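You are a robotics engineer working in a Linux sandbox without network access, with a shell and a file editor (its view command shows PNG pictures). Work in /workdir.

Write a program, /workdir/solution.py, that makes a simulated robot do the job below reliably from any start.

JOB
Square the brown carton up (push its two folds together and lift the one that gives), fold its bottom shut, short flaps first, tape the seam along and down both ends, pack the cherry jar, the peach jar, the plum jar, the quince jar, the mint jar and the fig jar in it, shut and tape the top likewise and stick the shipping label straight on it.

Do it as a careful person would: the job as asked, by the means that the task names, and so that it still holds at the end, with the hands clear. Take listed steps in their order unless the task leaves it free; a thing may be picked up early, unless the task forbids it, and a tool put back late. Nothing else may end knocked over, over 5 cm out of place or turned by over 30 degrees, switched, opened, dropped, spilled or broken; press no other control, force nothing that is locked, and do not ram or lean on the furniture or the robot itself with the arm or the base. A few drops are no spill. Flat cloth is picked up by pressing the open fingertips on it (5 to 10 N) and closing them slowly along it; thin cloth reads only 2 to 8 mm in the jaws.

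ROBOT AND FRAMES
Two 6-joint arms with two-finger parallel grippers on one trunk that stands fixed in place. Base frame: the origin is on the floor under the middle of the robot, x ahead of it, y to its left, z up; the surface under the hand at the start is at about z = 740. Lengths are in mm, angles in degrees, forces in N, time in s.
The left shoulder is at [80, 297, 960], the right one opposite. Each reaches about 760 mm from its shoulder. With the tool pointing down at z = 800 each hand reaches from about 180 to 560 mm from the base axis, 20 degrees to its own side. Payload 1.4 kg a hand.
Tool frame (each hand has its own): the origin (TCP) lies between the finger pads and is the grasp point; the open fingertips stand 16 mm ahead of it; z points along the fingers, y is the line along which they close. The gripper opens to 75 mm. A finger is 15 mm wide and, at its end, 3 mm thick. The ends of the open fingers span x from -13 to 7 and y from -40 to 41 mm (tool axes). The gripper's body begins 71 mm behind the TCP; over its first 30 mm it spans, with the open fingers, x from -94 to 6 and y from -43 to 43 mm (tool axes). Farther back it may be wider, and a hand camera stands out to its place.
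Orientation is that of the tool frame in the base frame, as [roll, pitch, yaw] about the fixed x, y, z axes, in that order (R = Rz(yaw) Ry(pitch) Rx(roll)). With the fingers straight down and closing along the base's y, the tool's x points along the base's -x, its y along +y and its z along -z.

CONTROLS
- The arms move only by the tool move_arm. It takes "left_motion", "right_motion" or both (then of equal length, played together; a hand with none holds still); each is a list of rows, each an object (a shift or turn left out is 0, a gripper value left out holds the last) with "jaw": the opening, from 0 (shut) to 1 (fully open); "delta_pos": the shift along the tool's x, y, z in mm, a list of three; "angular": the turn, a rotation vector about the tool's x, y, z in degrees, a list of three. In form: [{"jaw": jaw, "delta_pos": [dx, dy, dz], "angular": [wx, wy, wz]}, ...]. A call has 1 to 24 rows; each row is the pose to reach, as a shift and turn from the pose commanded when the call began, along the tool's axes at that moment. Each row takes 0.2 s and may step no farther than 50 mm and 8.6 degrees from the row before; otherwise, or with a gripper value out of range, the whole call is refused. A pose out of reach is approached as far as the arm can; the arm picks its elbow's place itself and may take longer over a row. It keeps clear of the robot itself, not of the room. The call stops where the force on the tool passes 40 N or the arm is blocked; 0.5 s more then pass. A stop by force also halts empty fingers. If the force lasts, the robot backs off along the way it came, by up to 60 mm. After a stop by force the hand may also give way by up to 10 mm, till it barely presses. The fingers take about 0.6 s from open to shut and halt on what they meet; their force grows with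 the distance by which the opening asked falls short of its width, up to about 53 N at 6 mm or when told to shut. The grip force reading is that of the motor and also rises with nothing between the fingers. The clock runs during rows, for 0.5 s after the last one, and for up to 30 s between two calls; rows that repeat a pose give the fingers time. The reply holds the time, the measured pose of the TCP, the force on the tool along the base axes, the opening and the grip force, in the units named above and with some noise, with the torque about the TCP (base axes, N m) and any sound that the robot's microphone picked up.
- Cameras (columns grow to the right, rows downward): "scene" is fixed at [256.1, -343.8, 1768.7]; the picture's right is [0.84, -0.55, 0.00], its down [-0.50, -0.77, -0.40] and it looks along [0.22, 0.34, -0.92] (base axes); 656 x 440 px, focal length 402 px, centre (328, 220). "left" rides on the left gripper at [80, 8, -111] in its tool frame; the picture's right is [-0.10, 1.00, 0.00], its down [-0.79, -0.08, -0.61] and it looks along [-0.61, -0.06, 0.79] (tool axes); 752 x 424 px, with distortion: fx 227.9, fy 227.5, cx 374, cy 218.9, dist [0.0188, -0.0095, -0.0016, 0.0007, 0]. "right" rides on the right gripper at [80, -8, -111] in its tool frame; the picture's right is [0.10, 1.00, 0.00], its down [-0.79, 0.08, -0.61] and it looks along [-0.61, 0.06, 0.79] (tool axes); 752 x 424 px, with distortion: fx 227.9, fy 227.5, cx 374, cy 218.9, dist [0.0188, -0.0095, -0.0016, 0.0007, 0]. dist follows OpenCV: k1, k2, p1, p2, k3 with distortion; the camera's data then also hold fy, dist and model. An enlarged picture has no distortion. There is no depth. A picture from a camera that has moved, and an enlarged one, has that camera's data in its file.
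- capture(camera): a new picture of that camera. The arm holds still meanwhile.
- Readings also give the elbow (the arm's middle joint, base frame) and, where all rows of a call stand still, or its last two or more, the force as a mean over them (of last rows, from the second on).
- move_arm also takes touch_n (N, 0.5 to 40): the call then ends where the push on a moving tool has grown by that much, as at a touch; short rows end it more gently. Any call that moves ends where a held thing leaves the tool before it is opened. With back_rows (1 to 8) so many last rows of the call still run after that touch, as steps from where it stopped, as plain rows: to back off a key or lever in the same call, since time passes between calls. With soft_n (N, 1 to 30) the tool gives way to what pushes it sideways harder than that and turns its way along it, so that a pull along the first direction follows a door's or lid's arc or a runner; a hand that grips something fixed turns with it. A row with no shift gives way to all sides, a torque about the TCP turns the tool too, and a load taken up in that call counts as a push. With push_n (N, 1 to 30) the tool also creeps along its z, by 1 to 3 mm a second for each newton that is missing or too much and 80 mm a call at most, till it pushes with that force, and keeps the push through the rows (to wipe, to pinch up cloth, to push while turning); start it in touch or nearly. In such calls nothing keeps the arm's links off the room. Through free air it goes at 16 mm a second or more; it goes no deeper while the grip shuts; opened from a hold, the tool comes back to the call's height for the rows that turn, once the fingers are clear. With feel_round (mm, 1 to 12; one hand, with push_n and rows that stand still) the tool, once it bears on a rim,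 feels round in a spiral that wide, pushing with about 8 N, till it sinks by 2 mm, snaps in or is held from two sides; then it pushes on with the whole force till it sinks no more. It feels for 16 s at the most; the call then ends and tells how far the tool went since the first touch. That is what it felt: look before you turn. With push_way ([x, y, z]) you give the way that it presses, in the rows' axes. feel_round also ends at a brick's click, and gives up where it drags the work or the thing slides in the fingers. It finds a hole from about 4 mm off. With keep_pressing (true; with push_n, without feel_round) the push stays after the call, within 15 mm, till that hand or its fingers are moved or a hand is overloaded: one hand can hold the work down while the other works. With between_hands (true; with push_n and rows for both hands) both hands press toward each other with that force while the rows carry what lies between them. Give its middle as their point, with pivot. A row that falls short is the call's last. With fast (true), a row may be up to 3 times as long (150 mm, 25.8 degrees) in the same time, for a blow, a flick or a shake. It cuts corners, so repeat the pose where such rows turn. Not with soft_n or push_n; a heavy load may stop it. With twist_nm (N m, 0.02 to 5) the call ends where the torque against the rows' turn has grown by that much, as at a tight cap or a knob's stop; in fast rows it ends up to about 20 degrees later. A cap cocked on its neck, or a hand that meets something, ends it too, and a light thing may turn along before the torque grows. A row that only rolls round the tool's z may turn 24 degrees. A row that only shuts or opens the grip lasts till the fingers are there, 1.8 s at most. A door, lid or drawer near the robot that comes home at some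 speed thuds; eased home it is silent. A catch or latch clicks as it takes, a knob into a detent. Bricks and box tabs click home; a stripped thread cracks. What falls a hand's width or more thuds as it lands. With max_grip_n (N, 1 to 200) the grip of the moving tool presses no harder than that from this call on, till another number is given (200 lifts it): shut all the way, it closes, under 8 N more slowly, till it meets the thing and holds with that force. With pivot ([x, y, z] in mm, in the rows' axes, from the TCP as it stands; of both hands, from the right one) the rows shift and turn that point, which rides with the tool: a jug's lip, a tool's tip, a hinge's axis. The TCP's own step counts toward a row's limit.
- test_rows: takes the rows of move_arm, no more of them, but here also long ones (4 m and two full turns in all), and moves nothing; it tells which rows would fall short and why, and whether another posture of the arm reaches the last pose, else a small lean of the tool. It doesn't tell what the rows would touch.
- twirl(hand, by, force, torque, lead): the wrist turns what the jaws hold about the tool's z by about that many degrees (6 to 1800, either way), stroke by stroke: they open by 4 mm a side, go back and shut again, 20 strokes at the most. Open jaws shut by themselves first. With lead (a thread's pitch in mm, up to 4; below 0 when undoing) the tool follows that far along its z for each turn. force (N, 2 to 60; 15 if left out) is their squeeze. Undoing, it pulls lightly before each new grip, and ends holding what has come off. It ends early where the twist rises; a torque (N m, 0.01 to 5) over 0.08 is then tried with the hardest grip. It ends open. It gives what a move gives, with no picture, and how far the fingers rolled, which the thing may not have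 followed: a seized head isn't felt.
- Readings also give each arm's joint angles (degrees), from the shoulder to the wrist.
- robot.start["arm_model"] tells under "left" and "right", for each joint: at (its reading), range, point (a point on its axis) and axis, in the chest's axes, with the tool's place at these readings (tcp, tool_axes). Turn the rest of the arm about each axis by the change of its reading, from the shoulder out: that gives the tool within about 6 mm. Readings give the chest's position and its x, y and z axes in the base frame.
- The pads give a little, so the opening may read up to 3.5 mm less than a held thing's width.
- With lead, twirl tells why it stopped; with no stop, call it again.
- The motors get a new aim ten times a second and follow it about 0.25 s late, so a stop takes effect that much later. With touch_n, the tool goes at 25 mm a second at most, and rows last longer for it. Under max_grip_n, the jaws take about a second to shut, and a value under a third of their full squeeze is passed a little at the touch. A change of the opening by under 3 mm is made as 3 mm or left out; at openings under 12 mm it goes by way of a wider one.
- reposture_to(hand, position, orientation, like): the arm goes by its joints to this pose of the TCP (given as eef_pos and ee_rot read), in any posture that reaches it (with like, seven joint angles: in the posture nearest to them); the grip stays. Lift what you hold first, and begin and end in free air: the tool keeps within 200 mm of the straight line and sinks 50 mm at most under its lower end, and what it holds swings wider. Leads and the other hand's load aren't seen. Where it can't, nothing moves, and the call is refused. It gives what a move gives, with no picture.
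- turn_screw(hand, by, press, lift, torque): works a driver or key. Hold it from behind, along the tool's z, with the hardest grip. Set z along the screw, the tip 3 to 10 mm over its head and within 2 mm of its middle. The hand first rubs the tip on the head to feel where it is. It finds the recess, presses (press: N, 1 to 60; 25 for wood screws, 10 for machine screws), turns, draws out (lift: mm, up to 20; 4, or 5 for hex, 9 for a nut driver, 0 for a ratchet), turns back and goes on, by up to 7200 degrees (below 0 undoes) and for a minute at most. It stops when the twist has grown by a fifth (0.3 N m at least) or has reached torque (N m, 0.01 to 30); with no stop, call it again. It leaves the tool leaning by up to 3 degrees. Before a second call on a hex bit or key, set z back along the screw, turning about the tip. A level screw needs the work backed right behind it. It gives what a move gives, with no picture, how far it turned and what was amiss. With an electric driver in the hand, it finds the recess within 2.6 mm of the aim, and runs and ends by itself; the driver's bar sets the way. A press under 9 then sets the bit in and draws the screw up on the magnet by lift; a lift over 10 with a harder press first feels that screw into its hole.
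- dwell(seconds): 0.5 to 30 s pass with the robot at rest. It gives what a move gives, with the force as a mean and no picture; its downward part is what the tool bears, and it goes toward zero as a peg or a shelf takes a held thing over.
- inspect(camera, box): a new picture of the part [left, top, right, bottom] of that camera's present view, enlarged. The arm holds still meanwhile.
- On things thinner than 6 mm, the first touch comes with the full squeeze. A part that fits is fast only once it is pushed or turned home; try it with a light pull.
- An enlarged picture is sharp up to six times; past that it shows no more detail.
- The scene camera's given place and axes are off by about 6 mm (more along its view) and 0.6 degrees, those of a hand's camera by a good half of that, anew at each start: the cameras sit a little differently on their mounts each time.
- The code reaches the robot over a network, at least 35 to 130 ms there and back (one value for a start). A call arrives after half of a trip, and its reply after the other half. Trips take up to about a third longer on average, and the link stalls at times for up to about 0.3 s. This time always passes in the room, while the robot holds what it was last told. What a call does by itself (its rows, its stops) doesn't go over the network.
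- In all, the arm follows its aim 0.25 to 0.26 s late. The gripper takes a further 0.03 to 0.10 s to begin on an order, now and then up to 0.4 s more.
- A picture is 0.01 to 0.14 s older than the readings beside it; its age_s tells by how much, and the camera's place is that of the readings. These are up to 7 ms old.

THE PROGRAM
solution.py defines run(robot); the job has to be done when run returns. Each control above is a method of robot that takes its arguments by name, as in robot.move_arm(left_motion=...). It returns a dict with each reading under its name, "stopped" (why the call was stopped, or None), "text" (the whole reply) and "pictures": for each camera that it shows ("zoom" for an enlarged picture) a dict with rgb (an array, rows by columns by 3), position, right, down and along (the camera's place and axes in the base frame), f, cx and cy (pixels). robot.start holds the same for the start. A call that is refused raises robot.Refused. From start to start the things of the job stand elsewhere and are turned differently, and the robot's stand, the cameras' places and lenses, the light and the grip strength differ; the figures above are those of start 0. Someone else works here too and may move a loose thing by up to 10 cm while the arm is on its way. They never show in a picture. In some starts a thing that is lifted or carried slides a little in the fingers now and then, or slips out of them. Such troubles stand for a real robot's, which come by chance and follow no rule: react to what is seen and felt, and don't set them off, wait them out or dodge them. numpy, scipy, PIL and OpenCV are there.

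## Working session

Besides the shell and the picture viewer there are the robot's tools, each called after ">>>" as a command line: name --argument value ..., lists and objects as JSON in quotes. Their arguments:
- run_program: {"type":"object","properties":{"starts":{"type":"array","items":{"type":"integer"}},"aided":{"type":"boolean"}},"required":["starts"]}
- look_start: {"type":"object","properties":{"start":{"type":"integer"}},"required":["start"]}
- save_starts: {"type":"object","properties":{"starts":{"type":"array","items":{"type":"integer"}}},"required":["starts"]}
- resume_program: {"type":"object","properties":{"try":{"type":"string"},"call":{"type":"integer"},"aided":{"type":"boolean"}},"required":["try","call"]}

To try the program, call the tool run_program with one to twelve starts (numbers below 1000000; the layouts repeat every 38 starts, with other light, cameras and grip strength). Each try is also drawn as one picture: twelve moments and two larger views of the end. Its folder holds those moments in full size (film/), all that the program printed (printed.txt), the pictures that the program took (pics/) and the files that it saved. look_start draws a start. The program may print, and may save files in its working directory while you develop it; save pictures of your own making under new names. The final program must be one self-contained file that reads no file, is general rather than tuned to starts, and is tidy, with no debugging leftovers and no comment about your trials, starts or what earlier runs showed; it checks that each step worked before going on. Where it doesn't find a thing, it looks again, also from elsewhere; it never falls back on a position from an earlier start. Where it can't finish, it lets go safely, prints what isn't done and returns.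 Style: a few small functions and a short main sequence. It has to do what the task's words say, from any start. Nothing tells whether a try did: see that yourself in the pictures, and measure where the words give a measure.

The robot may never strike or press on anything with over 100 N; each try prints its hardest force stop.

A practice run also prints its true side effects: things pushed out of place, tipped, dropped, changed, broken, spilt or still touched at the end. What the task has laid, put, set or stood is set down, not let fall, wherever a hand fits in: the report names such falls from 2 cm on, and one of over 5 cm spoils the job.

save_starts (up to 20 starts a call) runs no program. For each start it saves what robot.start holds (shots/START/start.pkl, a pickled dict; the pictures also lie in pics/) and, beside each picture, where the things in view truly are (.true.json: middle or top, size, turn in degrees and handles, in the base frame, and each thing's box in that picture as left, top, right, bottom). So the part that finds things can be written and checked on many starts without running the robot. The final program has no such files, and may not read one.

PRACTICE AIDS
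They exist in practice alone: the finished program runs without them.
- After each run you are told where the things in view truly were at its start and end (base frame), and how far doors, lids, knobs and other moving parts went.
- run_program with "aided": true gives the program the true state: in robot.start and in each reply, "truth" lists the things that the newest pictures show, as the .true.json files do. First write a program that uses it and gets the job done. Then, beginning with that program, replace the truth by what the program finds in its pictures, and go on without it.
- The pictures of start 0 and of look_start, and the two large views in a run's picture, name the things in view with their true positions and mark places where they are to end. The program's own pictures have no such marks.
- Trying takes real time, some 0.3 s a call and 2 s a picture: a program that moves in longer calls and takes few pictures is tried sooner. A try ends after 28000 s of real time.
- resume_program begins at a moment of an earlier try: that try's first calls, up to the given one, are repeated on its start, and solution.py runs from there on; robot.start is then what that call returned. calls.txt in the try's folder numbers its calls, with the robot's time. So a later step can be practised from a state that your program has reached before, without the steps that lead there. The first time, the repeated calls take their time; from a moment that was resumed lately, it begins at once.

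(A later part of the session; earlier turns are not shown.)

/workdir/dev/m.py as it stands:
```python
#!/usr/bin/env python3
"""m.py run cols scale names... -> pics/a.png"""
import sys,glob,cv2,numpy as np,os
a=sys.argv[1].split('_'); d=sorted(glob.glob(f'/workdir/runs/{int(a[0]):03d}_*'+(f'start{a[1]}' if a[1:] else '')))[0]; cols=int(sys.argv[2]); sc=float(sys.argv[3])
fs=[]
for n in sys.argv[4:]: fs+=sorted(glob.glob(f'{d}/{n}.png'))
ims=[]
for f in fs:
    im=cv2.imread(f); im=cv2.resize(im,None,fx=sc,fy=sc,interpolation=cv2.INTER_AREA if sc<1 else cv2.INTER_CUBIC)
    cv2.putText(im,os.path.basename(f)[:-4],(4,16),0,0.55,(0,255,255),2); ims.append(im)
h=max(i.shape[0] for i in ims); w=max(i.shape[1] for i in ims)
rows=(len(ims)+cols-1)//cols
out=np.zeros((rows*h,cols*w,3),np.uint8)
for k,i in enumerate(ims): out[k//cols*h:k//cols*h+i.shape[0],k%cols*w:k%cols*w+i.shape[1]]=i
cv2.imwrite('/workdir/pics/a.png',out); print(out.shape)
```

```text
truly, at the start (base frame, mm): brown carton middle [443.0, 69.0, 742.0], turned -88.0 degrees; cherry jar middle [330.0, 224.0, 770.0], turned 34.0 degrees; brown carton inside top [403.0, 68.0, 818.0], turned -88.0 degrees; peach jar middle [481.0, 487.0, 770.0], turned -6.0 degrees; plum jar middle [356.0, 324.0, 770.0], turned 22.0 degrees; quince jar middle [528.0, 405.0, 770.0], turned 143.0 degrees; mint jar middle [319.0, 437.0, 770.0], turned -148.0 degrees; fig jar middle [552.0, 218.0, 770.0], turned 137.0 degrees; shipping label middle [534.0, -477.0, 815.0], turned -74.0 degrees; brown carton back bottom flap middle [365.0, -84.0, 751.0], turned to 0.0 degrees (shut 90.0, open 0.0); brown carton front bottom flap middle [359.0, 66.0, 742.0], turned to 0.0 degrees (shut 90.0, open 0.0); brown carton left bottom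 flap middle [361.0, 101.0, 748.0], turned to 0.0 degrees (shut 90.0, open 0.0); brown carton back wall middle [449.0, -80.0, 751.0], turned to 178.0 degrees (shut 90.0, open 0.0); brown carton left wall middle [441.0, 104.0, 748.0], turned to 2.0 degrees (shut 90.0, open 0.0); brown carton back top flap middle [533.0, -77.0, 751.0], turned to 0.0 degrees (shut 90.0, open 0.0); brown carton front top flap middle [527.0, 73.0, 742.0], turned to 0.0 degrees (shut 90.0, open 0.0)
truly, at the end (base frame, mm): brown carton middle [529.0, -38.0, 787.0], turned -45.0 degrees; shipping label middle [457.0, -121.0, 835.0], turned 45.0 degrees; brown carton back top flap middle [448.0, -120.0, 833.0], turned to 90.1 degrees (shut 90.0, open 0.0); brown carton back wall middle [421.0, -147.0, 787.0], turned to 90.1 degrees (shut 90.0, open 0.0); red tape gun middle [389.0, -273.0, 769.0], turned 10.0 degrees; brown carton left top flap middle [423.0, -41.0, 829.0], turned to 89.9 degrees (shut 90.0, open 0.0); brown carton right top flap middle [528.0, -144.0, 829.0], turned to 89.9 degrees (shut 90.0, open 0.0); brown carton front top flap middle [503.0, -65.0, 833.0], turned to 90.2 degrees (shut 90.0, open 0.0); brown carton left wall middle [396.0, -14.0, 787.0], turned to 89.9 degrees (shut 90.0, open 0.0); brown carton right wall middle [555.0, -171.0, 787.0], turned to 89.9 degrees (shut 90.0, open 0.0)
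truly, parts that move: brown carton back bottom flap turns from 90 (shut) to 0 (open) degrees: 0 at the start, -43.3 to 90.4 on the way, 90 at the end; brown carton front bottom flap turns from 90 (shut) to 0 (open) degrees: 0 at the start, 0 to 90.3 on the way, 90 at the end; brown carton left bottom flap turns from 90 (shut) to 0 (open) degrees: 0 at the start, 0 to 149.5 on the way, 89.7 at the end; brown carton back wall turns from 90 (shut) to 0 (open) degrees: 178 at the start, 45 to 178 on the way, 90.1 at the end; brown carton left wall turns from 90 (shut) to 0 (open) degrees: 2 at the start, 2 to 135 on the way, 89.9 at the end; brown carton back top flap turns from 90 (shut) to 0 (open) degrees: 0 at the start, -3 to 90.3 on the way, 90.1 at the end; brown carton front top flap turns from 90 (shut) to 0 (open) degrees: 0 at the start, -13.3 to 90.3 on the way, 90.2 at the end; brown carton left top flap turns from 90 (shut) to 0 (open) degrees: 0 at the start, -0.8 to 104.9 on the way, 89.9 at the end

start 84: the program ran to its end; ended at 1507 s after 748 calls; force stops 0; side effects: none; picture: runs/123_start84/film.png
truly, at the start (base frame, mm): brown carton middle [371.0, 30.0, 742.0], turned -115.0 degrees; cherry jar middle [548.0, 13.0, 770.0], turned -78.0 degrees; brown carton inside top [335.0, 46.0, 818.0], turned -115.0 degrees; peach jar middle [298.0, 292.0, 770.0], turned 44.0 degrees; plum jar middle [507.0, 294.0, 770.0], turned -38.0 degrees; quince jar middle [449.0, 408.0, 770.0], turned 94.0 degrees; mint jar middle [486.0, 205.0, 770.0], turned 135.0 degrees; fig jar middle [577.0, 154.0, 770.0], turned 100.0 degrees; shipping label middle [557.0, -515.0, 815.0], turned -94.0 degrees; brown carton left bottom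 flap middle [313.0, 95.0, 748.0], turned to 0.0 degrees (shut 90.0, open 0.0); brown carton left wall middle [386.0, 62.0, 748.0], turned to 2.0 degrees (shut 90.0, open 0.0); red tape gun middle [415.0, -311.0, 769.0], turned 16.0 degrees; brown carton front bottom flap middle [295.0, 65.0, 742.0], turned to 0.0 degrees (shut 90.0, open 0.0); brown carton left top flap middle [459.0, 29.0, 748.0], turned to 0.0 degrees (shut 90.0, open 0.0); brown carton front top flap middle [447.0, -5.0, 742.0], turned to 0.0 degrees (shut 90.0, open 0.0); brown carton right top flap middle [367.0, -172.0, 744.0], turned to -0.0 degrees (shut 90.0, open 0.0)
truly, at the end (base frame, mm): brown carton middle [514.0, 53.0, 787.0], turned -37.0 degrees; shipping label middle [452.0, -38.0, 835.0], turned 53.0 degrees; brown carton left top flap middle [412.0, 36.0, 829.0], turned to 89.9 degrees (shut 90.0, open 0.0); brown carton left wall middle [381.0, 58.0, 787.0], turned to 87.4 degrees (shut 90.0, open 0.0); red tape gun middle [416.0, -315.0, 769.0], turned 14.0 degrees; brown carton back top flap middle [449.0, -42.0, 833.0], turned to 90.1 degrees (shut 90.0, open 0.0); brown carton back wall middle [426.0, -73.0, 787.0], turned to 92.6 degrees (shut 90.0, open 0.0); brown carton front top flap middle [490.0, 23.0, 833.0], turned to 90.2 degrees (shut 90.0, open 0.0); brown carton right top flap middle [527.0, -56.0, 829.0], turned to 89.9 degrees (shut 90.0, open 0.0); brown carton right wall middle [559.0, -78.0, 787.0], turned to 87.4 degrees (shut 90.0, open 0.0)
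truly, parts that move: brown carton left bottom flap turns from 90 (shut) to 0 (open) degrees: 0 at the start, 0 to 151 on the way, 89.7 at the end; brown carton left wall turns from 90 (shut) to 0 (open) degrees: 2 at the start, 2 to 135 on the way, 87.4 at the end; brown carton front bottom flap turns from 90 (shut) to 0 (open) degrees: 0 at the start, -0.1 to 90.4 on the way, 90 at the end; brown carton left top flap turns from 90 (shut) to 0 (open) degrees: 0 at the start, -1.5 to 105 on the way, 89.9 at the end; brown carton front top flap turns from 90 (shut) to 0 (open) degrees: 0 at the start, -0.7 to 90.3 on the way, 90.2 at the end; brown carton right top flap turns from 90 (shut) to 0 (open) degrees: -0 at the start, -0 to 107.3 on the way, 89.9 at the end; brown carton right wall turns from 90 (shut) to 0 (open) degrees: 2 at the start, 2 to 89.8 on the way, 87.4 at the end; brown carton back wall turns from 90 (shut) to 0 (open) degrees: 178 at the start, 45 to 178 on the way, 92.6 at the end
```

```bash
cd /workdir/runs && cut -c1-260 123_start77/log.txt; echo; cut -c1-300 123_start79/log.txt
```

```text
== 0 survey call 0 t 0
TROUBLE 1 not all things were found survey:1114
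 [69] | l [278 228 1069] off [-2 -1 0] P[-1 0 1] w0.0 | r [279 -229 1067] off [-0 -0 -1] P[-3 -1 6] w0.0
 [70] tr1 est [507 93 -16 178 0 0 0 0] sup [] bbf:0 bw:178 fbf:0 lbf:0 lw:2 rbf:-0
TROUBLE 2 not all things were found survey:1114
 [145] | l [278 229 1069] off [-1 0 1] P[-0 -1 -1] w0.0 | r [276 -228 1068] off [-3 1 0] P[-2 -1 4] w0.0
 [146] tr2 est [508 95 -16 178 0 0 0 0] sup [] bbf:0 bw:178 fbf:0 lbf:0 lw:2 rbf:-0
TROUBLE 3 not all things were found survey:1114
 [221] | l [275 227 1069] off [-4 -2 1] P[-1 0 1] w0.0 | r [279 -227 1068] off [-1 2 -0] P[-3 -1 6] w0.0
 [222] tr3 est [507 96 -16 178 0 0 0 0] sup [] bbf:0 bw:178 fbf:0 lbf:0 lw:2 rbf:-0
 c [507 97 -16] b [799 118 -2] g [634 -196 -1] l [532 -359 -22] edge 334 [[422.0, 514.0], [559.0, 441.0], [507.0, 341.0], [669.0, 479.0], [690.0, 373.0], [723.0, 124.0]]
== 1 clear_jars call 279 t 525
 put jar l [681 380 0] -> [465 440 47] w 49.0
 put jar l [550 447 0] -> [375 455 40] w 48.6
 put jar l [656 486 0] -> [390 575 -53] w 48.6
 put jar l [507 348 0] -> [480 365 109] w 49.0
TROUBLE 4 the jar does not keep still take:1218 < move_jar:1303 < clear_jars:1310
 [343] | l [714 73 845] off [-3 5 -6] P[1 -0 1] w67.7 | r [281 -226 1072] off [2 3 4] P[-0 0 1] w0.0
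 [344] tr4 est [507 97 -16 178 0 0 0 0] sup [] btf:0 bw:178 fbf:0 ftf:0 ltf:0 lw:2
 truth {'cherry': [428.0, 518.0, 770.0], 'peach': [382.0, 460.0, 770.0], 'plum': [485.0, 369.0, 770.0], 'quince': [473.0, 452.0, 770.0], 'mint': [733.0, 120.0, 770.0], 'fig': [404.0, 566.0, 770.0], 'label': [539.0, -361.0, 815.0], 'gun': [602.0, -206.0, 769.0]
TROUBLE 5 the left hand cannot reach its work travel:997 < take:1205 < move_jar:1303 < clear_jars:1310
 [359] | l [277 230 1069] off [-2 1 0] P[0 -1 -2] w0.0 | r [280 -229 1067] off [1 -0 -1] P[-0 -1 2] w0.0
 [360] tr5 est [508 98 -16 178 0 0 0 0] sup [1.0] bbf:0 bw:178 fbf:0 lbf:0 lw:2 rbf:-0
TROUBLE 6 the left hand cannot reach its work travel:997 < take:1205 < move_jar:1303 < clear_jars:1310
 [374] | l [278 230 1069] off [-1 1 0] P[-0 -1 -1] w0.0 | r [279 -229 1068] off [-0 -0 -1] P[0 -1 1] w0.0
 [375] tr6 est [508 98 -16 178 0 0 0 0] sup [1.0, 0.99] bbf:0 bw:178 fbf:0 lbf:0 lw:2 rbf:-0
TROUBLE 7 the left hand cannot reach its work travel:997 < take:1205 < move_jar:1303 < clear_jars:1310
 [389] | l [279 231 1069] off [-0 2 1] P[1 -2 -3] w0.0 | r [281 -231 1068] off [2 -2 -0] P[1 0 -1] w0.0
 [390] tr7 est [508 98 -16 178 0 0 0 0] sup [1.0, 0.99, 1.0] bbf:0 bw:178 fbf:0 lbf:0 lw:2 rbf:-0
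TROUBLE 8 the left hand cannot reach its work travel:997 < take:1205 < move_jar:1303 < clear_jars:1310
 [404] | l [279 229 1067] off [-1 -0 -1] P[-2 0 2] w0.0 | r [279 -229 1068] off [-0 -0 -0] P[0 -0 1] w0.0
 [405] tr8 est [509 97 -16 178 0 0 0 0] sup [0.99, 1.0, 1.0] bbf:0 bw:178 fbf:0 lbf:0 lw:2 rbf:-0
FAILED AssertionError() 
 [405] | l [279 229 1067] off [-1 -0 -1] P[-2 0 2] w0.0 | r [279 -229 1068] off [-0 -0 -0] P[0 -0 1] w0.0
 [406] fail est [509 97 -16 178 0 0 0 0] sup [0.99, 1.0, 1.0] bbf:0 bw:178 fbf:0 lbf:0 lw:2 rbf:-0

== 0 survey call 0 t 0
 c [491 16 -1] b [707 -14 1] g [522 -263 15] l [472 -477 20] edge 244 [[413.0, 375.0], [434.0, 301.0], [452.0, 451.0], [655.0, 298.0], [515.0, 273.0], [351.0, 226.0]]
== 1 clear_jars call 51 t 98
 put jar l [663 302 0] -> [405 545 91] w 48.8
 put jar l [348 230 0] -> [330 530 25] w 48.8
 put jar l [514 276 0] -> [375 455 60] w 50.3
TROUBLE 1 the jar is not in the fingers take:1213 < move_jar:1303 < clear_jars:1310
 [94] | l [439 314 798] off [8 13 15] P[-1 -3 -24] w29.6 | r [283 -224 1073] off [3 5 5] P[1 0 -1] w0.0
 [95] tr1 est [491 16 -1 178 0 0 0 0] sup [] bbf:0 bw:178 fbf:0 ftf:0 lbf:0 ltf:0 lw:2
 truth {'cherry': [332.0, 523.0, 770.0], 'peach': [443.0, 309.0, 775.0], 'plum': [456.0, 453.0, 770.0], 'quince': [404.0, 538.0, 770.0], 'mint': [417.0, 375.0, 770.0], 'fig': [381.0, 441.0, 770.0], 'label': [479.0, -476.0, 815.0]}
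 [112] STOP stopped in row 6 (left hand): the force on the tool passed its limit at 56 N (the rea []
TROUBLE 2 stopped in row 6 (left hand): the force on the too check:340 < take:1210 < move_jar:1303 < clear_jars:1310
 [114] | l [453 342 809] off [-0 -0 -0] P[0 0 -2] w68.2 | r [280 -230 1070] off [-0 -0 -0] P[-0 -0 0] w0.0
 [115] tr2 est [492 17 -1 178 0 0 0 0] sup [1.0] fbf:0 ftf:0 lbf:0 ltf:0 lw:2 rbf:-0
 [132] STOP stopped in row 6 (left hand): the force on the tool passed its limit at 56 N (the rea []
TROUBLE 3 stopped in row 6 (left hand): the force on the too check:340 < take:1210 < move_jar:1303 < clear_jars:1310
 [134] | l [453 346 809] off [-0 -0 -0] P[1 0 -2] w68.2 | r [282 -229 1068] off [-0 -0 -0] P[-0 -0 0] w0.0
 [135] tr3 est [492 17 -1 178 0 0 0 0] sup [1.0, 1.0] fbf:0 ftf:0 lbf:0 ltf:0 lw:2 rbf:-0
 [152] STOP stopped in row 6 (left hand): the force on the tool passed its limit at 53 N (the rea []
TROUBLE 4 stopped in row 6 (left hand): the force on the too check:340 < take:1210 < move_jar:1303 < clear_jars:1310
 [154] | l [452 344 809] off [-0 -0 -0] P[0 0 -2] w67.5 | r [280 -231 1069] off [-0 -0 -0] P[-0 -0 0] w0.0
 [155] tr4 est [492 16 -1 178 0 0 0 0] sup [1.0, 1.0, 1.0] fbf:0 ftf:0 lbf:0 ltf:0 lw:2 rbf:-0
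 [172] STOP stopped in row 6 (left hand): the force on the tool passed its limit at 54 N (the rea []
TROUBLE 5 stopped in row 6 (left hand): the force on the too check:340 < take:1210 < move_jar:1303 < clear_jars:1310
 [174] | l [452 346 807] off [-0 -0 -0] P[0 0 -2] w67.9 | r [281 -231 1068] off [-0 -0 -0] P[0 0 -0] w0.0
 [175] tr5 est [493 17 -1 178 0 0 0 0] sup [1.0, 1.0, 1.0] fbf:0 ftf:0 lbf:0 ltf:0 lw:2 rbf:-0
FAILED AssertionError() 
 [175] | l [452 346 807] off [-0 -0 -0] P[0 0 -2] w67.9 | r [281 -231 1068] off [-0 -0 -0] P[0 0 -0] w0.0
 [176] fail est [493 17 -1 178 0 0 0 0] sup [1.0, 1.0, 1.0] fbf:0 ftf:0 lbf:0 ltf:0 lw:2 rbf:-0
```

```bash
cd /workdir/src && cat fetch.py
```

```text
# ---------------------------------------------------------------- picking up and putting down

def locate(cell, side, thing):
    """Finds a thing anew from where the hand is, else from elsewhere."""
    for distance in (None, 330, 420):
        view = cell.look(side, vec(*thing.state[:2], TABLE + 40), distance) if distance else cell.view(side)
        if cell.room.renew([view], thing):
            return
    raise Trouble(f'the {thing.name} was not found')


def seek_jar(cell, side, jar):
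    """Finds a jar that may have been moved or knocked over."""
    views = cell.look_round(side, jar.state, 290)
    spot, score = cell.room.likeliest_lid(views, jar.state[:2] + spread((200, 200), (3, 3)), [jar])
    if score > 0.45:
        jar.state, jar.lying = vec(*spot, 0), False
    elif cell.room.find_fallen(views, jar, 200, 90):
        jar.state, jar.moves = max(jar.state, jar.state + 180 * Z, key=lambda state: lid_end(views, state)), 0
    else:
        raise Trouble('a jar was not found')


def seek_gun(cell, side, gun):
    """Finds the gun, which may have fallen and rolled off."""
    with suppress(Trouble):
        return locate(cell, side, gun)
    found = spotted_gun([cell.look(side, vec(x, y, TABLE + 40), 400) for x, y in ((280, -560), (520, -560), (520, -200), (280, -200))])
    if not found:
        raise Trouble('the tape gun was not found')
    gun.state = found.state


def take(cell, side, thing, choose):
    """Picks a thing up with the grip that choose gives for its present place. Returns the tool's pose in the thing's frame."""
    arm = cell.arm[side]
    arm.missed = thing
    for _ in range(4):
        T = choose()
        cell.travel(side, raised(T, 70), jaw=thing.opening)
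        grip = inv(thing.pose()) @ T
        locate(cell, side, thing)
        if norm(gap(cell.goal(side), raised(thing.pose() @ grip, 70))[:3]) < 12:
            T = thing.pose() @ grip
            cell.go(side, raised(T, 40), T, step=14, hold=1)
            grip = grip @ nudged(np.eye(4), gap(np.eye(4), inv(T) @ arm.true()) * (1, 0, 1, 0, 1, 0))
            if abs(cell.grip(side, 0) - thing.width) > 6:
                raise Trouble(f'the {thing.name} is not in the fingers')
            cell.load(side, thing, grip)
            arm.missed = None
            cell.go(side, raised(T, 12), step=8)
            return grip
    raise Trouble(f'the {thing.name} does not keep still')


def check_gun(cell):
    """Finds out how the gun has shifted in the fingers. Returns whether it could be seen."""
    arm, view = cell.arm[RIGHT], cell.view(RIGHT)
    gun, states = HeldGun(arm.true(), arm.grip), spread((24, 0, 12, 36), (2, 1, 4, 2))
    borne, shown = contrast([view], gun, np.array([gun.pose(state) for state in states]) @ inv(gun.pose()), (2, 4))
    gun.state = states[(borne / (shown + 20) - np.abs(states[:, 3] - 1) / 100).argmax()]
    change, _, support = refine(view, gun, np.diag(np.r_[10, 3, 15, 6, np.zeros(48)] ** 2), reaches=(14, 10, 6, 4, 3, 2, 2))
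    if support > 0.4:
        cell.room.lifted.remove(arm.thing)
        cell.load(RIGHT, arm.thing, inv(gun.pose(gun.state + change[:4])) @ gun.tool)
    return support > 0.4


def put(cell, side, place):
    """Sets what the hand holds down at this x, y and yaw."""
    arm = cell.arm[side]
    cell.travel(side, raised(arm.thing.pose(place) @ arm.grip, 70))
    if arm.thing is cell.room.gun and arm.grip[0, 0] > 0:
        check_gun(cell)
    T = arm.thing.pose(place) @ arm.grip
    if isinstance(arm.thing, Jar) and cell.touch_down(side, T, (62, 56, 50)) > 56:
        cell.room.kept.append(solid((0, 0, 0), (0, 0, LID), 0, placed(*place)))
        raise Trouble('something stands where the jar is to go')
    cell.go(side, raised(T, 12), step=10)
    cell.go(side, raised(T, -1), step=5, hold=1)
    cell.release(side, place, arm.thing.opening)
    cell.go(side, raised(T, 70), step=18)


def follow_jars(cell, side):
    """Looks whether the jars on the table are still where they are thought to be."""
    jars = [jar for jar in cell.room.jars if jar not in cell.room.lifted]
    if jars:
        views = cell.look_round(side, np.mean([jar.state for jar in jars], 0), 380)
        for jar in jars:
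            cell.room.renew(views, jar, True)


def jar_grips(side, spot, leans):
    azimuth = bearing(spot[:2] - SHOULDER[side][:2])
    ways = [(lean, yaw) for lean in leans for yaw in (range(-105, 106, 15) if lean <= 0 else (-25, 0, 25))]
    return [pose((*spot[:2], TABLE + 55 - abs(lean) / 8), rot(Z, azimuth + yaw) @ rot(Y, -lean) @ DOWN) for lean, yaw in ways], np.array(ways)


# Grips across a lying jar; with the first three it can be stood up.
ACROSS = np.array([pose((-3, 0, 44), rot(Z, 180 * (lean < 0)) @ rot(Y, -lean) @ DOWN) for lean in (55, -45, 45, 90, -90, 70, -70, 110, -110, 130, -130)])


def jar_grip(cell, side, jar, leans=(0, 15, 30, 40, 50, 57, 64, -15, -30)):
    """The best grip on a jar, upright if that can be, and its ease."""
    grips, ways = jar_grips(side, jar.state, leans)
    grips, costs = (jar.pose() @ ACROSS, 6 * (np.arange(len(ACROSS)) > 2)) if jar.lying else (grips, np.abs(ways) @ (0.1, 0.01))
    best, ease = cell.easiest(side, [[T, raised(T, 70)] for T in grips], [jar], 68, costs, 9)
    return grips[best], ease


def astray(spots, spare=0):
    """How far jars at these spots are from the store left of the work, where the left hand can take them from above."""
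    reach = norm(spots[..., :2] - SHOULDER[LEFT][:2], axis=-1)
    return np.maximum(315 + 2 * spare - spots[..., 1], 0) / 3 + np.maximum(reach + spare - 445, 0)


def store_jar(cell, side):
    """Stands the jar in this hand in the store, or as far toward it as the hand can. One that this grip cannot stand up is laid where the next grip can."""
    jar, grip = cell.arm[side].thing, cell.arm[side].grip
    jar.lying &= grip[2, 2] > -0.48
    L = inv(placed(0, 0, 0)) @ jar.pose((0, 0, 0))
    needs = [(side, raised(L @ T, h)) for T in [grip] + [ACROSS[int(grip[1, 1] < 0)]] * int(jar.lying) for h in (0, 70)]
    spots = grid(np.arange(240, 640, 15), np.arange(-100, 600 if side == LEFT else 140, 15), range(-90, 91, 15))
    spots[:, 2] -= bearing(grip[:3, 1]) - 90
    spots[:, 2] += bearing((spots - SHOULDER[side]).T)
    costs = astray(spots, 15) / 8 - np.minimum(spots[:, 1], 540) / 150 - spots[:, 0] / 300
    place, ease = cell.best_place(spots, TABLE, needs, at(L, np.vstack([disc(0, 0, 30, 27), np.outer((5, 30, 56), Z)])), [jar], disc(0, 0, 0, 25), costs, 68, 9)
    put(cell, side, place if ease > 2 or margin(side, jar.pose() @ grip) < 0 else jar.state)
    jar.moves += 1


def move_jar(cell, jars):
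    """Stores the handiest of these jars."""
    eases = {(side, jar): min(jar_grip(cell, side, jar)[1], 7) - 5 * (side == RIGHT) - 3 * jar.moves + astray(jar.state) / 500 for side in SIDES for jar in jars}
    side, jar = max(eases, key=eases.get)
    cell.rest(OTHER[side])
    take(cell, side, jar, lambda: jar_grip(cell, side, jar)[0])
    store_jar(cell, side)


def clear_jars(cell):
    """Stores the jars that lie, stand in the way of the work or stand too far off to be packed."""
    while strays := [jar for jar in cell.room.jars if jar.moves < 3 and (jar.lying or astray(jar.state) > 0 or jar_grip(cell, LEFT, jar, (0,))[1] < 1)]:
        move_jar(cell, strays)


# The gun is moved with the hand's camera toward its butt, but can only be worked with the camera toward its roller.
CARRY_GRIPS = [pose((-120 + 0.9 * lean, -27, 23), rot(Y, -lean) @ DOWN) for lean in (30, 20, 10, 0)]
WORK_GRIP, *SPARE_GRIPS = [pose((x, -27, 25), rot(Y, -lean) @ DOWN @ rot(Z, 180)) for x, lean in ((-75.5, 21), (-75, 0), (-80, -20), (-95, -38))]


def gun_grip(cell, grips, *places):
    """The one of these grips that best suits where the gun lies and these other places, and its ease."""
    options = [[raised(G @ grip, h) for G in (cell.room.gun.pose(), *places) for h in (0, 70)] for grip in grips]
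    best, ease = cell.easiest(RIGHT, options, [cell.room.gun], 55, np.arange(len(grips)) / 2, 8)
    return options[best][0], ease


def take_gun(cell, grips, *places):
    return take(cell, RIGHT, cell.room.gun, lambda: gun_grip(cell, grips, *places)[0])


def shove_gun(cell):
    """Pushes the gun off from the robot by its roll."""
    gun = cell.room.gun
    way = [gun.pose() @ held((x, 4, z), rot(Z, 90) @ DOWN) for x, z in ((-68, 90), (-68, 25), (-5, 25), (-25, 25), (-25, 90))]
    cell.travel(RIGHT, way[0], jaw=0)
    cell.go(RIGHT, *way[1:], step=10)
    gun.state[:2] = at(gun.pose(), 45 * X)[:2]
    locate(cell, RIGHT, gun)


def gun_park(cell, grips):
    """A place for the gun off to the right that suits these grips and the working grip."""
    gun, spots = cell.room.gun, grid(np.arange(200, 620, 15), np.arange(-660, -150, 15), range(-180, 180, 10))
    costs = np.maximum(at(frames(spots), gun.outline())[..., 1].max(1) + 400, 0) / 15
    needs = [(RIGHT, raised(grip, h)) for grip in grips + [WORK_GRIP] for h in (0, 70)]
    return cell.best_place(spots, TABLE, needs, gun.outline(), [gun], disc(0, 0, 0, 60), costs, 55, 12)[0]


def park_gun(cell):
    """Lays the gun out of the way, turned so that it can be taken for work."""
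    room, grips = cell.room, CARRY_GRIPS
    if gun_grip(cell, [WORK_GRIP] + SPARE_GRIPS)[1] > max(gun_grip(cell, grips)[1], 0):
        grips = [WORK_GRIP] + SPARE_GRIPS
    elif margin(RIGHT, room.gun.pose() @ grips[-1]) < 0 and room.gun.state[0] < 420:
        shove_gun(cell)
    grip = take_gun(cell, grips)
    room.gun_park = gun_park(cell, [grip, way_home(cell)[1]])
    put(cell, RIGHT, room.gun_park)
    cell.rest(RIGHT)


def keep_parked(cell):
    """Parks the gun anew if a fall has left it elsewhere."""
    off = cell.room.gun.state - cell.room.gun_park
    if norm(off[:2]) > 50 or abs(wrapped(off[2])) > 20 or gun_grip(cell, [WORK_GRIP])[1] < 0:
        park_gun(cell)


def way_home(cell):
    """Where the gun was, or as near there as the hand gets, and a grip that suits that place."""
    places = cell.room.gun_home.state + np.outer((0, 12, 24, 32), X)
    spares = margin(RIGHT, frames(places)[:, None] @ np.array(CARRY_GRIPS))
    best = np.minimum(spares.max(1), 2).argmax()
    return places[best], CARRY_GRIPS[np.minimum(spares[best], 8).argmax()]


def return_gun(cell):
    place = way_home(cell)[0]
    if gun_grip(cell, CARRY_GRIPS, placed(*place))[1] < -3:
        keep_parked(cell)
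    take_gun(cell, CARRY_GRIPS, placed(*place))
    put(cell, RIGHT, place)
    cell.rest()
```

```bash
cd /workdir/runs && ls 123_start79 | head -50; sed -n 84,120p 123_start79/calls.txt | cut -c1-200; cd ../src; ./m.py 3 .68 '123_start79/v1_*' '123_start79/v2_*'; cat m.py
```

```text
calls.txt
fail.jpg
film
film.png
log.txt
mark0.pkl
mark1.pkl
mark99.pkl
pics
printed.txt
refind.pkl
solution.py
stops.txt
tr1.jpg
tr2.jpg
tr3.jpg
tr4.jpg
tr5.jpg
v1_0.jpg
v1_1.jpg
v1_2.jpg
v1_3.jpg
v2_0.jpg
v2_1.jpg
v2_2.jpg
v2_3.jpg
v3_0.jpg
v3_1.jpg
v3_2.jpg
v3_3.jpg
v4_0.jpg
v4_1.jpg
v4_2.jpg
v4_3.jpg
v5_0.jpg
v5_1.jpg
v5_2.jpg
v5_3.jpg
84 184.3 s move_arm
85 185.3 s move_arm
86 186.3 s move_arm
87 187.8 s move_arm
88 189.2 s move_arm
89 190.6 s move_arm
90 192.2 s move_arm
91 194.4 s move_arm
92 194.5 s capture
93 197.1 s move_arm
94 203.3 s move_arm
95 203.4 s inspect
96 204.7 s move_arm
97 206.3 s move_arm
98 207.5 s move_arm
99 208.9 s move_arm
100 210.1 s move_arm
101 211.9 s move_arm
102 212.0 s capture
103 214.9 s move_arm
104 215.0 s capture
105 217.9 s move_arm
106 218.0 s capture
107 223.8 s move_arm
108 223.9 s capture
109 224.0 s capture
110 229.7 s move_arm
111 229.8 s capture
112 232.3 s move_arm
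113 233.1 s reposture_to
114 233.9 s reposture_to
115 234.0 s inspect
116 235.3 s move_arm
117 237.0 s move_arm
118 238.2 s move_arm
119 239.6 s move_arm
120 240.8 s move_arm
#!/usr/bin/env python3
"""m.py cols scale run/name ... (globs) -> pics/a.png"""
import sys,glob,cv2,numpy as np
fs=[f for a in sys.argv[3:] for f in sorted(glob.glob('/workdir/runs/'+a+('' if '.' in a else '.jpg')))]; c=int(sys.argv[1]); s=float(sys.argv[2]); ims=[]
for f in fs:
    i=cv2.imread(f); h,w=int(440*s),int(700*s); k=min(h/i.shape[0],w/i.shape[1]); i=cv2.resize(i,None,fx=k,fy=k,interpolation=cv2.INTER_AREA)[:h,:w]
    o=np.zeros((h,w,3),np.uint8); o[:i.shape[0],:i.shape[1]]=i; cv2.putText(o,f[14:-4].replace('start',''),(3,13),0,.45,(0,255,255),1); ims.append(o)
while len(ims)%c: ims.append(ims[0]*0)
cv2.imwrite('/workdir/pics/a.png',np.vstack([np.hstack(ims[i:i+c]) for i in range(0,len(ims),c)]))
```

View /workdir/pics/a.png

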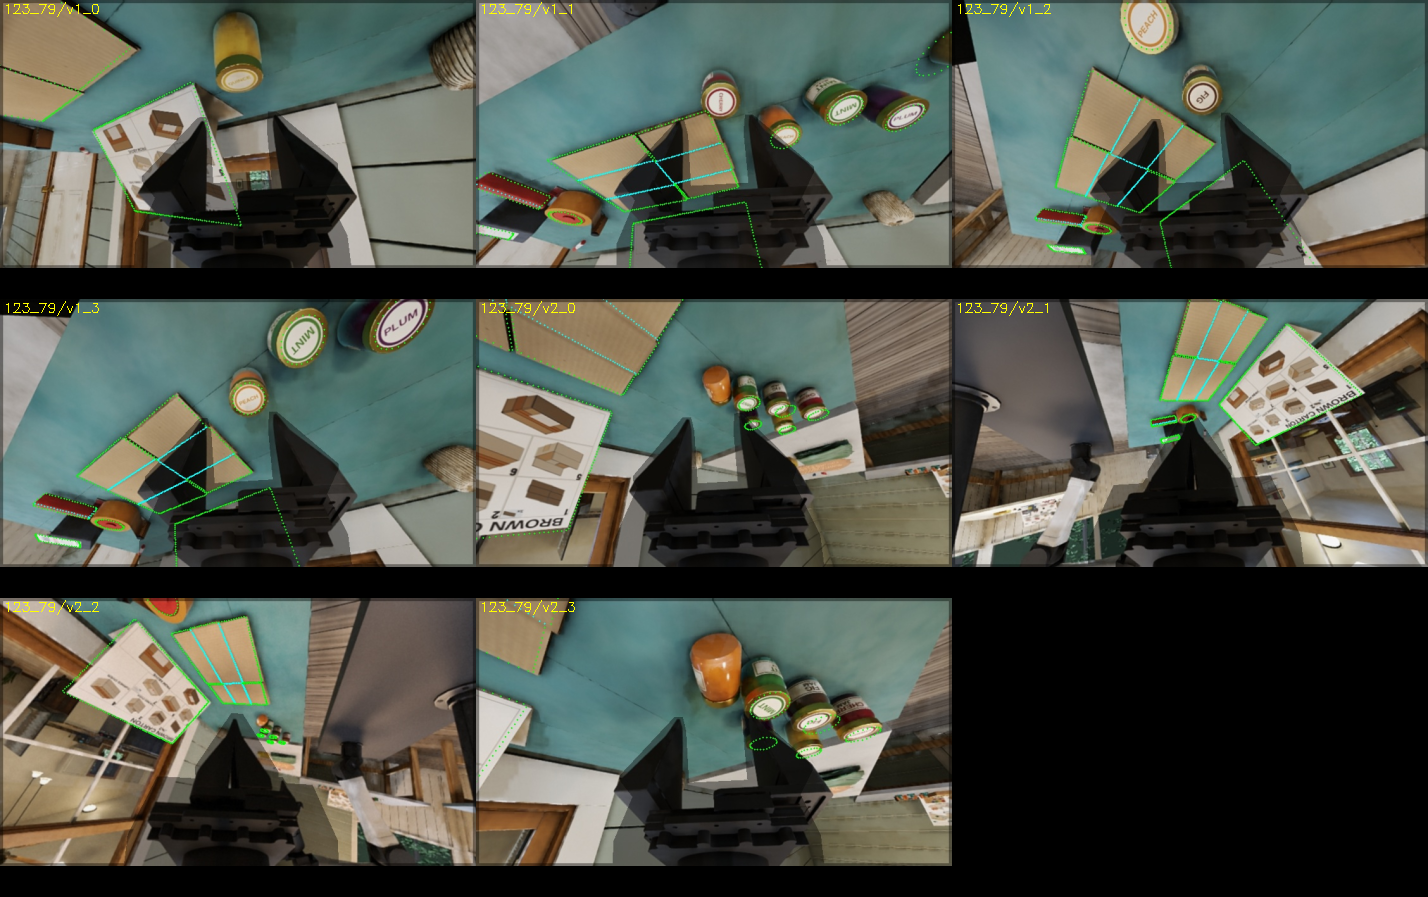

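```bash
cd /workdir/src && cat room.py plan.py
```

```text
# ---------------------------------------------------------------- the room

def likeliest(views, thing, shifts, offsets):
    """The state among these shifts that lays the thing's rim best on the views, and how well it does."""
    borne, shown = contrast(views, thing, moves_about(vec(*thing.state[:2], 0), shifts * (1, 1, 0), shifts * Z), offsets)
    score = borne / (shown + shown.max() / 8 + 1)
    return thing.state + shifts[score.argmax()], score.max()


def pinpoint(views, thing):
    """Fits the thing, whose state is nearly right, to the views that show it well. Returns the best support."""
    n, best = len(thing.state), 0.0
    doubt = np.diag(np.r_[thing.spread(), np.zeros(48)] ** 2)
    for view in views:
        x, after, support = refine(view, thing, doubt)
        if support > 0.5:
            thing.state, doubt = thing.state + x[:n], after
        best = max(best, support)
    return best


def spotted(views, thing, bounds, steps, offsets):
    """The thing where the views show it within these bounds, or None."""
    thing.state, score = likeliest(views, thing, spread(bounds, steps), offsets)
    return thing if score > 0.28 and pinpoint(views, thing) > 0.7 else None


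def spotted_gun(views):
    hub, _ = likeliest(views, Hub((450, 0, 0)), spread((320, 700, 0), (8, 8, 1)), (6, 10))
    return spotted(views, Gun(hub), (8, 8, 180), (4, 4, 2), (5, 9))


def refind(views, thing, wide=False):
    """Fits a known thing anew, where it was, moved off by a hand's width or, if wide, more. Returns its support, or 0 if it is not seen."""
    before, fits = thing.state, []
    for radius, swing, step in ((12, 6, 4), (120, thing.swing, 8), (240, 90, 13))[:2 + wide]:
        thing.state = before + np.r_[search(views, thing, radius, swing, step), np.zeros(len(before) - 3)]
        fits.append((pinpoint(views, thing), thing.state))
        if fits[-1][0] > 0.8:
            break
    support, thing.state = max(fits + [(0.6, before)], key=lambda fit: fit[0])
    return support * (support > 0.6)


def lid_scores(views, spots, T=placed(0, 0, 0)):
    """How much the views show the pale lid and golden rim of a jar with pose T, moved to each spot."""
    ring, tops = disc(0, 0, 0, 1) @ T[:3, :3].T, np.pad(spots, ((0, 0), (0, 1))) + at(T, LID * Z)
    borne = shown = 0
    for view in views:
        ray = view.camera()[:3, 3] - tops
        (inner, seen), (rim, also) = [view.sample(view.rgb, tops[:, None] + r * ring) for r in (11, 21)]
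        signs = np.clip([(inner[..., 2] - rim[..., 2]) / (inner[..., 2] + rim[..., 2] + 20) / 0.18,
                         (rim[..., 0] - rim[..., 2]) / (rim.sum(-1) + 20) / 0.1 + 0.9,
                         (inner.min(-1) / (inner.max(-1) + 20) - 0.4) / 0.12], -1, 1).min(0)
        weight = (500 * np.maximum(ray @ T[:3, 2], 0) / norm(ray, axis=1) ** 2) ** 2 * (seen & also).all(1)
        borne, shown = borne + weight * (signs.mean(1) - 0.7 * signs.std(1)), shown + weight
    return borne / (shown + 0.5)


def body_scores(views, spots, yaws):
    """How much the views show the outline of a jar that lies at each of these yaws and spots."""
    centres = np.column_stack([spots, np.full(len(spots), TABLE + 25)])
    s, c = np.array(sincos(np.r_[0, 0, 0, 180, 180, 180, 30:151:30, 210:331:30]))[..., None]
    along, (borne, shown) = np.r_[[-0.6, 0, 0.6] * 2, [1] * 5, [-1] * 5], np.zeros((2, len(yaws), len(spots)))
    for view in views:
        ray, image = (view.camera()[:3, 3] - centres)[:, None], tint(view, 'jar')
        for k, axis in enumerate(rot(Z, yaw) @ X for yaw in yaws):
            aside = unit(np.cross(ray, axis))
            rim = c * aside + s * np.sign(ray @ axis)[..., None] * np.cross(aside, axis)
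            (inner, seen), (outer, also) = [view.sample(image, centres[:, None] + r * rim + h * np.outer(along, axis)) for r, h in ((20, 26), (29, 35))]
            borne[k] += (seen * also * (inner - outer)).sum(1) / 2
            shown[k] += (seen * also).sum(1)
    return borne / (shown + 4)


def lid_end(views, state):
    """How much the views bear out that a jar which lies here has its lid toward this yaw."""
    T, band = placed(*state) @ Jar.FALLEN, disc(0, 0, 55, 23, 24)[8:17]
    gold = np.mean([np.prod(view.sample(tint(view, 'gold'), at(T, band)), 0) for view in views])
    return gold + lid_scores(views, spread((6, 6), (2, 2)), T).max()


class Room:
    """The table and what is known to stand on it."""
    SPOTS = grid(np.arange(150, 850, 5), np.arange(-700, 700, 5))

    def __init__(self):
        self.carton = self.gun = self.gun_home = self.gun_park = self.label = self.board = self.rim = None
        self.jars, self.packed, self.lifted, self.kept = [], [], [], []

    def things(self):
        return [thing for thing in (self.carton, self.gun, self.label, self.board, *self.jars) if thing and thing not in self.lifted]

    def clearance(self, points, but=(), radii=0):
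        """How far each set of points, or balls, keeps from all things but these."""
        return np.min([(distance(points, *part) - radii).min(-1) for thing in self.things() if thing not in but for part in thing.solids()], 0)

    def inland(self, points):
        """How far each point lies inside the table's edge."""
        along = unit(np.roll(self.rim, -1, 0) - self.rim)
        d = points[..., None, :2] - self.rim
        return (along[:, 0] * d[..., 1] - along[:, 1] * d[..., 0]).min(-1)

    def vacant(self, points):
        """How far each point lies inside the table's edge and off what is kept free."""
        return np.min([self.inland(points), *[distance(points, *part) - 40 for part in self.kept]], 0)

    def find_table(self, views):
        """Its top shows in most views of a spot, or in some of them where things stand in the way."""
        samples = [view.sample(tint(view, 'teal'), np.column_stack([self.SPOTS, np.full(len(self.SPOTS), TABLE)])) for view in views]
        share = sum((shade > 0) & seen for shade, seen in samples) / np.maximum(sum(seen for _, seen in samples), 1)
        plain, shaded = [cv2.morphologyEx(np.uint8(share > least).reshape(140, -1), cv2.MORPH_OPEN, np.ones((k, k))) for least, k in ((0.75, 5), (0.3, 9))]
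        top = plain | cv2.erode(shaded, np.ones((5, 5)))
        self.rim = cv2.approxPolyDP(cv2.convexHull(self.SPOTS[top.ravel() > 0].astype('f4')), 5, True)[:, 0].astype(float)

    def find_fixtures(self, views):
        """Looks for those of the gun, the label and the sheet that are not yet found."""
        self.board = self.board or spotted(views, Board((680, 0, 0)), (220, 300, 40), (14, 20, 5), (12, 25))
        self.label = self.label or spotted(views, Label((550, 0, 0)), (290, 640, 60), (13, 13, 15), (7, 14))
        self.gun = self.gun or spotted_gun(views)

    def free(self, spots, but):
        """Those of the spots at which a jar has room."""
        return spots[(self.inland(spots) > 10) & (self.clearance(np.column_stack([spots, np.full(len(spots), TABLE + 10)])[:, None], but) > 15)]

    def likeliest_lid(self, views, spots, but=()):
        """The free one of these spots over which the views best show a lid, and how well they do."""
        spots = self.free(spots, but)
        if not len(spots):
            return None, 0
        spots = spots[lid_scores(views, spots).argmax()] + spread((5, 5), (1, 1))
        scores = lid_scores(views, spots)
        return spots[scores >= scores.max() - 0.1].mean(0), scores.max()

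    def find_jars(self, views, count):
        while len(self.jars) < count:
            spot, score = self.likeliest_lid(views, self.SPOTS)
            if score < 0.22:
                break
            self.jars.append(Jar((*spot, 0)))

    def find_fallen(self, views, jar, radius, swing):
        """Finds a jar on its side within these bounds; returns whether the views show it."""
        state = jar.state
        for reach, step, turns in ((radius, 5, np.arange(-swing, swing, 10)), (5, 1, np.arange(-10, 11, 2))):
            spots, yaws = np.vstack([state[:2], self.free(state[:2] + spread((reach, reach), (step, step)), [jar])]), state[2] + turns
            scores = body_scores(views, spots, yaws) - norm(spots - jar.state[:2], axis=1) / 1000
            yaw, spot = np.nonzero(scores >= scores.max() - 0.05 * (step == 1))
            state = vec(*spots[spot].mean(0), yaws[yaw].mean())
        if scores.max() > 0.3:
            jar.state, jar.lying = state, True
        return scores.max() > 0.3

    def renew(self, views, thing, hidden_stays=False):
        """Finds a known thing anew; returns whether the views show it. With hidden_stays, a jar whose place is hidden is not sought elsewhere."""
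        if thing not in self.jars:
            return refind(views, thing)
        if thing.lying:
            return self.find_fallen(views, thing, 20, 15)
        for radius, least in ((12, 0.25), (140, 0.4)):
            spot, score = self.likeliest_lid(views, thing.state[:2] + spread((radius, radius), (3, 3)), [thing])
            if score > least:
                thing.state = vec(*spot, thing.state[2])
                return True
            if score > -0.05 and radius == 12 and hidden_stays:
                break
        return False


# ---------------------------------------------------------------- keeping clear

def hand_points(width):
    """Points on the skin of a hand with its jaws this wide open, in tool axes: 24 on the fingers, then the rest."""
    finger = np.vstack([np.linspace(FINGER[k], FINGER[k + 4], 3) for k in (1, 3, 5, 7)]) + (0, width / 2, 0)
    return np.vstack([finger, finger * (1, -1, 1), grid((-94, -60, -27, 7), (-44, 0, 44), (-68, -90)), grid((-75, -13), (-32, 32), (-125, -160, -195)), CAMERA])


def limb(side, T, width, load=np.zeros((0, 3))):
    """Hand, load, forearm and the motor that stands out from the wrist as balls: their centres and radii."""
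    hand, q = at(T, np.vstack([hand_points(width), load])), joints(side, T)
    (s, c), (up, back) = sincos(-SIGN[side] * q[..., :1]), sincos(q[..., 1:4].sum(-1, keepdims=True))
    motor = at(T, [WRIST]) + 62 * np.stack([-back * c, -back * s, up], -1)
    return np.concatenate([hand, forearm(side, q), motor], -2), np.r_[np.zeros(hand.shape[-2]), 70, [42] * 5, 32]


def apart(one, other):
    """The gap between two limbs."""
    return (norm(one[0][..., None, :] - other[0][..., None, :, :], axis=-1) - one[1][:, None] - other[1]).min((-1, -2))


def merit(ease, enough):
    """Ease counts for nothing past enough, and much where it is scant."""
    return np.minimum(ease, enough) + 8 * np.minimum(ease - 4, 0)


def frames(spots, z=TABLE):
    """The poses of these rows of x, y and yaw."""
    return moves_about(np.zeros(3), spots * (1, 1, 0) + z * Z, spots * Z)


def mirrored(side, target, azimuth, dip, spin, distance):
    """A gaze that is given for the left hand, for either hand."""
    k = SIGN[side]
    return gaze(vec(*target) * (1, k, 1), k * azimuth, dip, k * spin, distance)


REST = {side: mirrored(side, (440, 20, 790), -55, 40, 15, 520) for side in SIDES}
OTHER = {LEFT: RIGHT, RIGHT: LEFT}


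class Cell(Rig):
    """The robot in its room."""

    def __init__(self, robot):
        super().__init__(robot)
        self.room = Room()

    def view(self, side):
        return View(self.arm[side], self.arm[OTHER[side]], self.call('capture', camera=side)['pictures'][side])

    def load(self, side, thing, grip):
        """Notes that the hand holds the thing, with the tool at grip in the thing's frame. What is held far from its weight may droop."""
        arm = self.arm[side]
        arm.thing, arm.grip, arm.load = thing, grip, at(inv(grip), thing.outline())
        arm.weight, arm.centre = thing.weight, at(inv(grip), thing.centre)
        if arm.centre[0] < -60:
            arm.load = np.vstack([arm.load, arm.load @ rot(Y, 22).T])
        self.room.lifted.append(thing)

    def release(self, side, place, opening):
        """Lets go of what the hand holds, which now stands at this x, y and yaw."""
        arm = self.arm[side]
        arm.thing.state = vec(*place)
        self.room.lifted.remove(arm.thing)
        arm.unload()
        self.grip(side, opening)

    def ease(self, side, poses, but=(), width=0):
        """About how many degrees or double millimetres the arm has to spare at each pose, before its limits, the table, a thing or a pose that it failed to reach."""
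        (centres, radii), marks = limb(side, poses, width), [0 * Z, WRIST, LENS]
        barred = [norm(at(poses, marks) - at(T, marks), axis=-1).max(-1) / 3 - 12 for T in self.arm[side].barred]
        return np.min([margin(side, poses), self.room.clearance(centres, but, radii) / 2, (centres[..., 24:, 2].min(-1) - TABLE + 6) / 2, *barred], 0)

    def easiest(self, side, options, but=(), width=0, costs=0, enough=15):
        """The index and ease of the best of these options, each of which is some poses that are all needed."""
        eases = self.ease(side, np.array(options), but, width).min(1)
        best = (merit(eases, enough) - costs).argmax()
        return best, eases[best]

    def freedom(self, side, poses, width):
        """How far the arm and its load keep from the table, the things and the other arm at each pose."""
        other = self.arm[OTHER[side]]
        centres, radii = own = limb(side, poses, width, self.arm[side].load)
        gaps = self.room.clearance(centres, (), radii), centres[..., 2].min(-1) - TABLE, apart(own, limb(other.side, other.goal, other.jaw, other.load)) - 25
        return np.min(gaps, 0)

    def travel(self, side, T, jaw=None):
        """Takes the hand to T through free air."""
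        A, width = self.goal(side), max(self.arm[side].jaw, jaw or 0)
        if norm(gap(A, T)) < 0.1 and jaw in (None, self.arm[side].jaw):
            return
        if margin(side, T) < -6:
            raise Trouble(f'the {side} hand cannot reach its work')
        exits, entries = [[[]] + [[B] for B in (raised(E, 40), raised(E, 90), raised(E, 160), E @ pose((0, 0, -70)), pose((0, 110 * SIGN[side], 30)) @ E,
                                                sweep(side, E, REST[side], 2)[0]) if margin(side, B) > 3] for E in (A, T)]

        def rated(stops):
            path = np.array([P for a, b in zip([A] + stops, stops + [T]) for P in sweep(side, a, b)])
            room = np.minimum(self.freedom(side, path, width), 6 * margin(side, path) + 10)
            return (np.maximum(28 - room, 0) ** 2).sum() / 20 + len(path), room, path

        ways = [rated([])]
        if ways[0][1].min() < 28:
            ways += [rated(first + middle + last) for first in exits for last in entries for middle in ([], [REST[side]])]
        _, room, path = min(ways, key=lambda way: way[0])
        if room.min() < min(0, room[0], room[-1]) - 3:
            raise Trouble(f'the {side} hand has no free way')
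        self.go(side, *path, jaw=jaw, push=(0, 0, 0), step=45)
        if norm(self.arm[side].force()) > 14:
            self.settle(side)
            self.go(side, T)

    def rest(self, *sides):
        for side in sides or SIDES:
            self.travel(side, REST[side], jaw=None if self.arm[side].thing else 0)

    def look(self, side, target, distance=330, skew=0, slope=70):
        """A view of the target, as near to this skew from the arm's own direction and to this slope as the arm can."""
        azimuth = bearing(target - SHOULDER[side]) + skew
        ways = grid((-30, 0, 30), (70, 60, 50, 40), (-40, 0, 40), (0, 80))
        options = [[gaze(target, azimuth + aside, dip, spin, distance + more)] for aside, dip, spin, more in ways]
        self.travel(side, options[self.easiest(side, options, costs=np.abs(ways - (0, slope, 0, 0)) @ (0.02, 0.2, 0.02, 0.05))[0]][0])
        return self.view(side)

    def look_round(self, side, spot, distance):
        """Views of a spot on the table from three sides."""
        return [self.look(side, vec(*spot[:2], TABLE + 30), distance, skew, 50) for skew in (-50, 0, 50)]

    def best_place(self, spots, z, needs, body, but, feet, costs=0, width=0, enough=18):
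        """Of these places for a thing, the one at which the hands' needs (side, pose in the thing's frame) and its body fit best, and how well."""
        places, pairs, needs = frames(spots, z), [T for side, T in needs if side == BOTH], [need for need in needs if need[0] != BOTH]
        scores = np.min([margin(side, places @ T) for side, T in needs] + [self.room.vacant(at(places, feet)).min(1) / 2], 0)
        costs = costs + 0 * scores
        rank = merit(scores, enough) - costs
        best = (-np.inf, None, None)
        for part in np.array_split(np.argsort(-rank), len(rank) // 200 + 1):
            if rank[part[0]] <= best[0]:
                break
            F = places[part]
            eases = np.min([scores[part], self.room.clearance(at(F, body), but) / 2, *[self.ease(side, F @ T, but, width) for side, T in needs],
                            *[(apart(limb(LEFT, F @ A, 0), limb(RIGHT, F @ B, 0)) - 35) / 2 for A, B in pairs]], 0)
            merits = merit(eases, enough) - costs[part]
            best = max(best, (merits.max(), spots[part[merits.argmax()]], eases[merits.argmax()]), key=lambda entry: entry[0])
        return best[1:]
```

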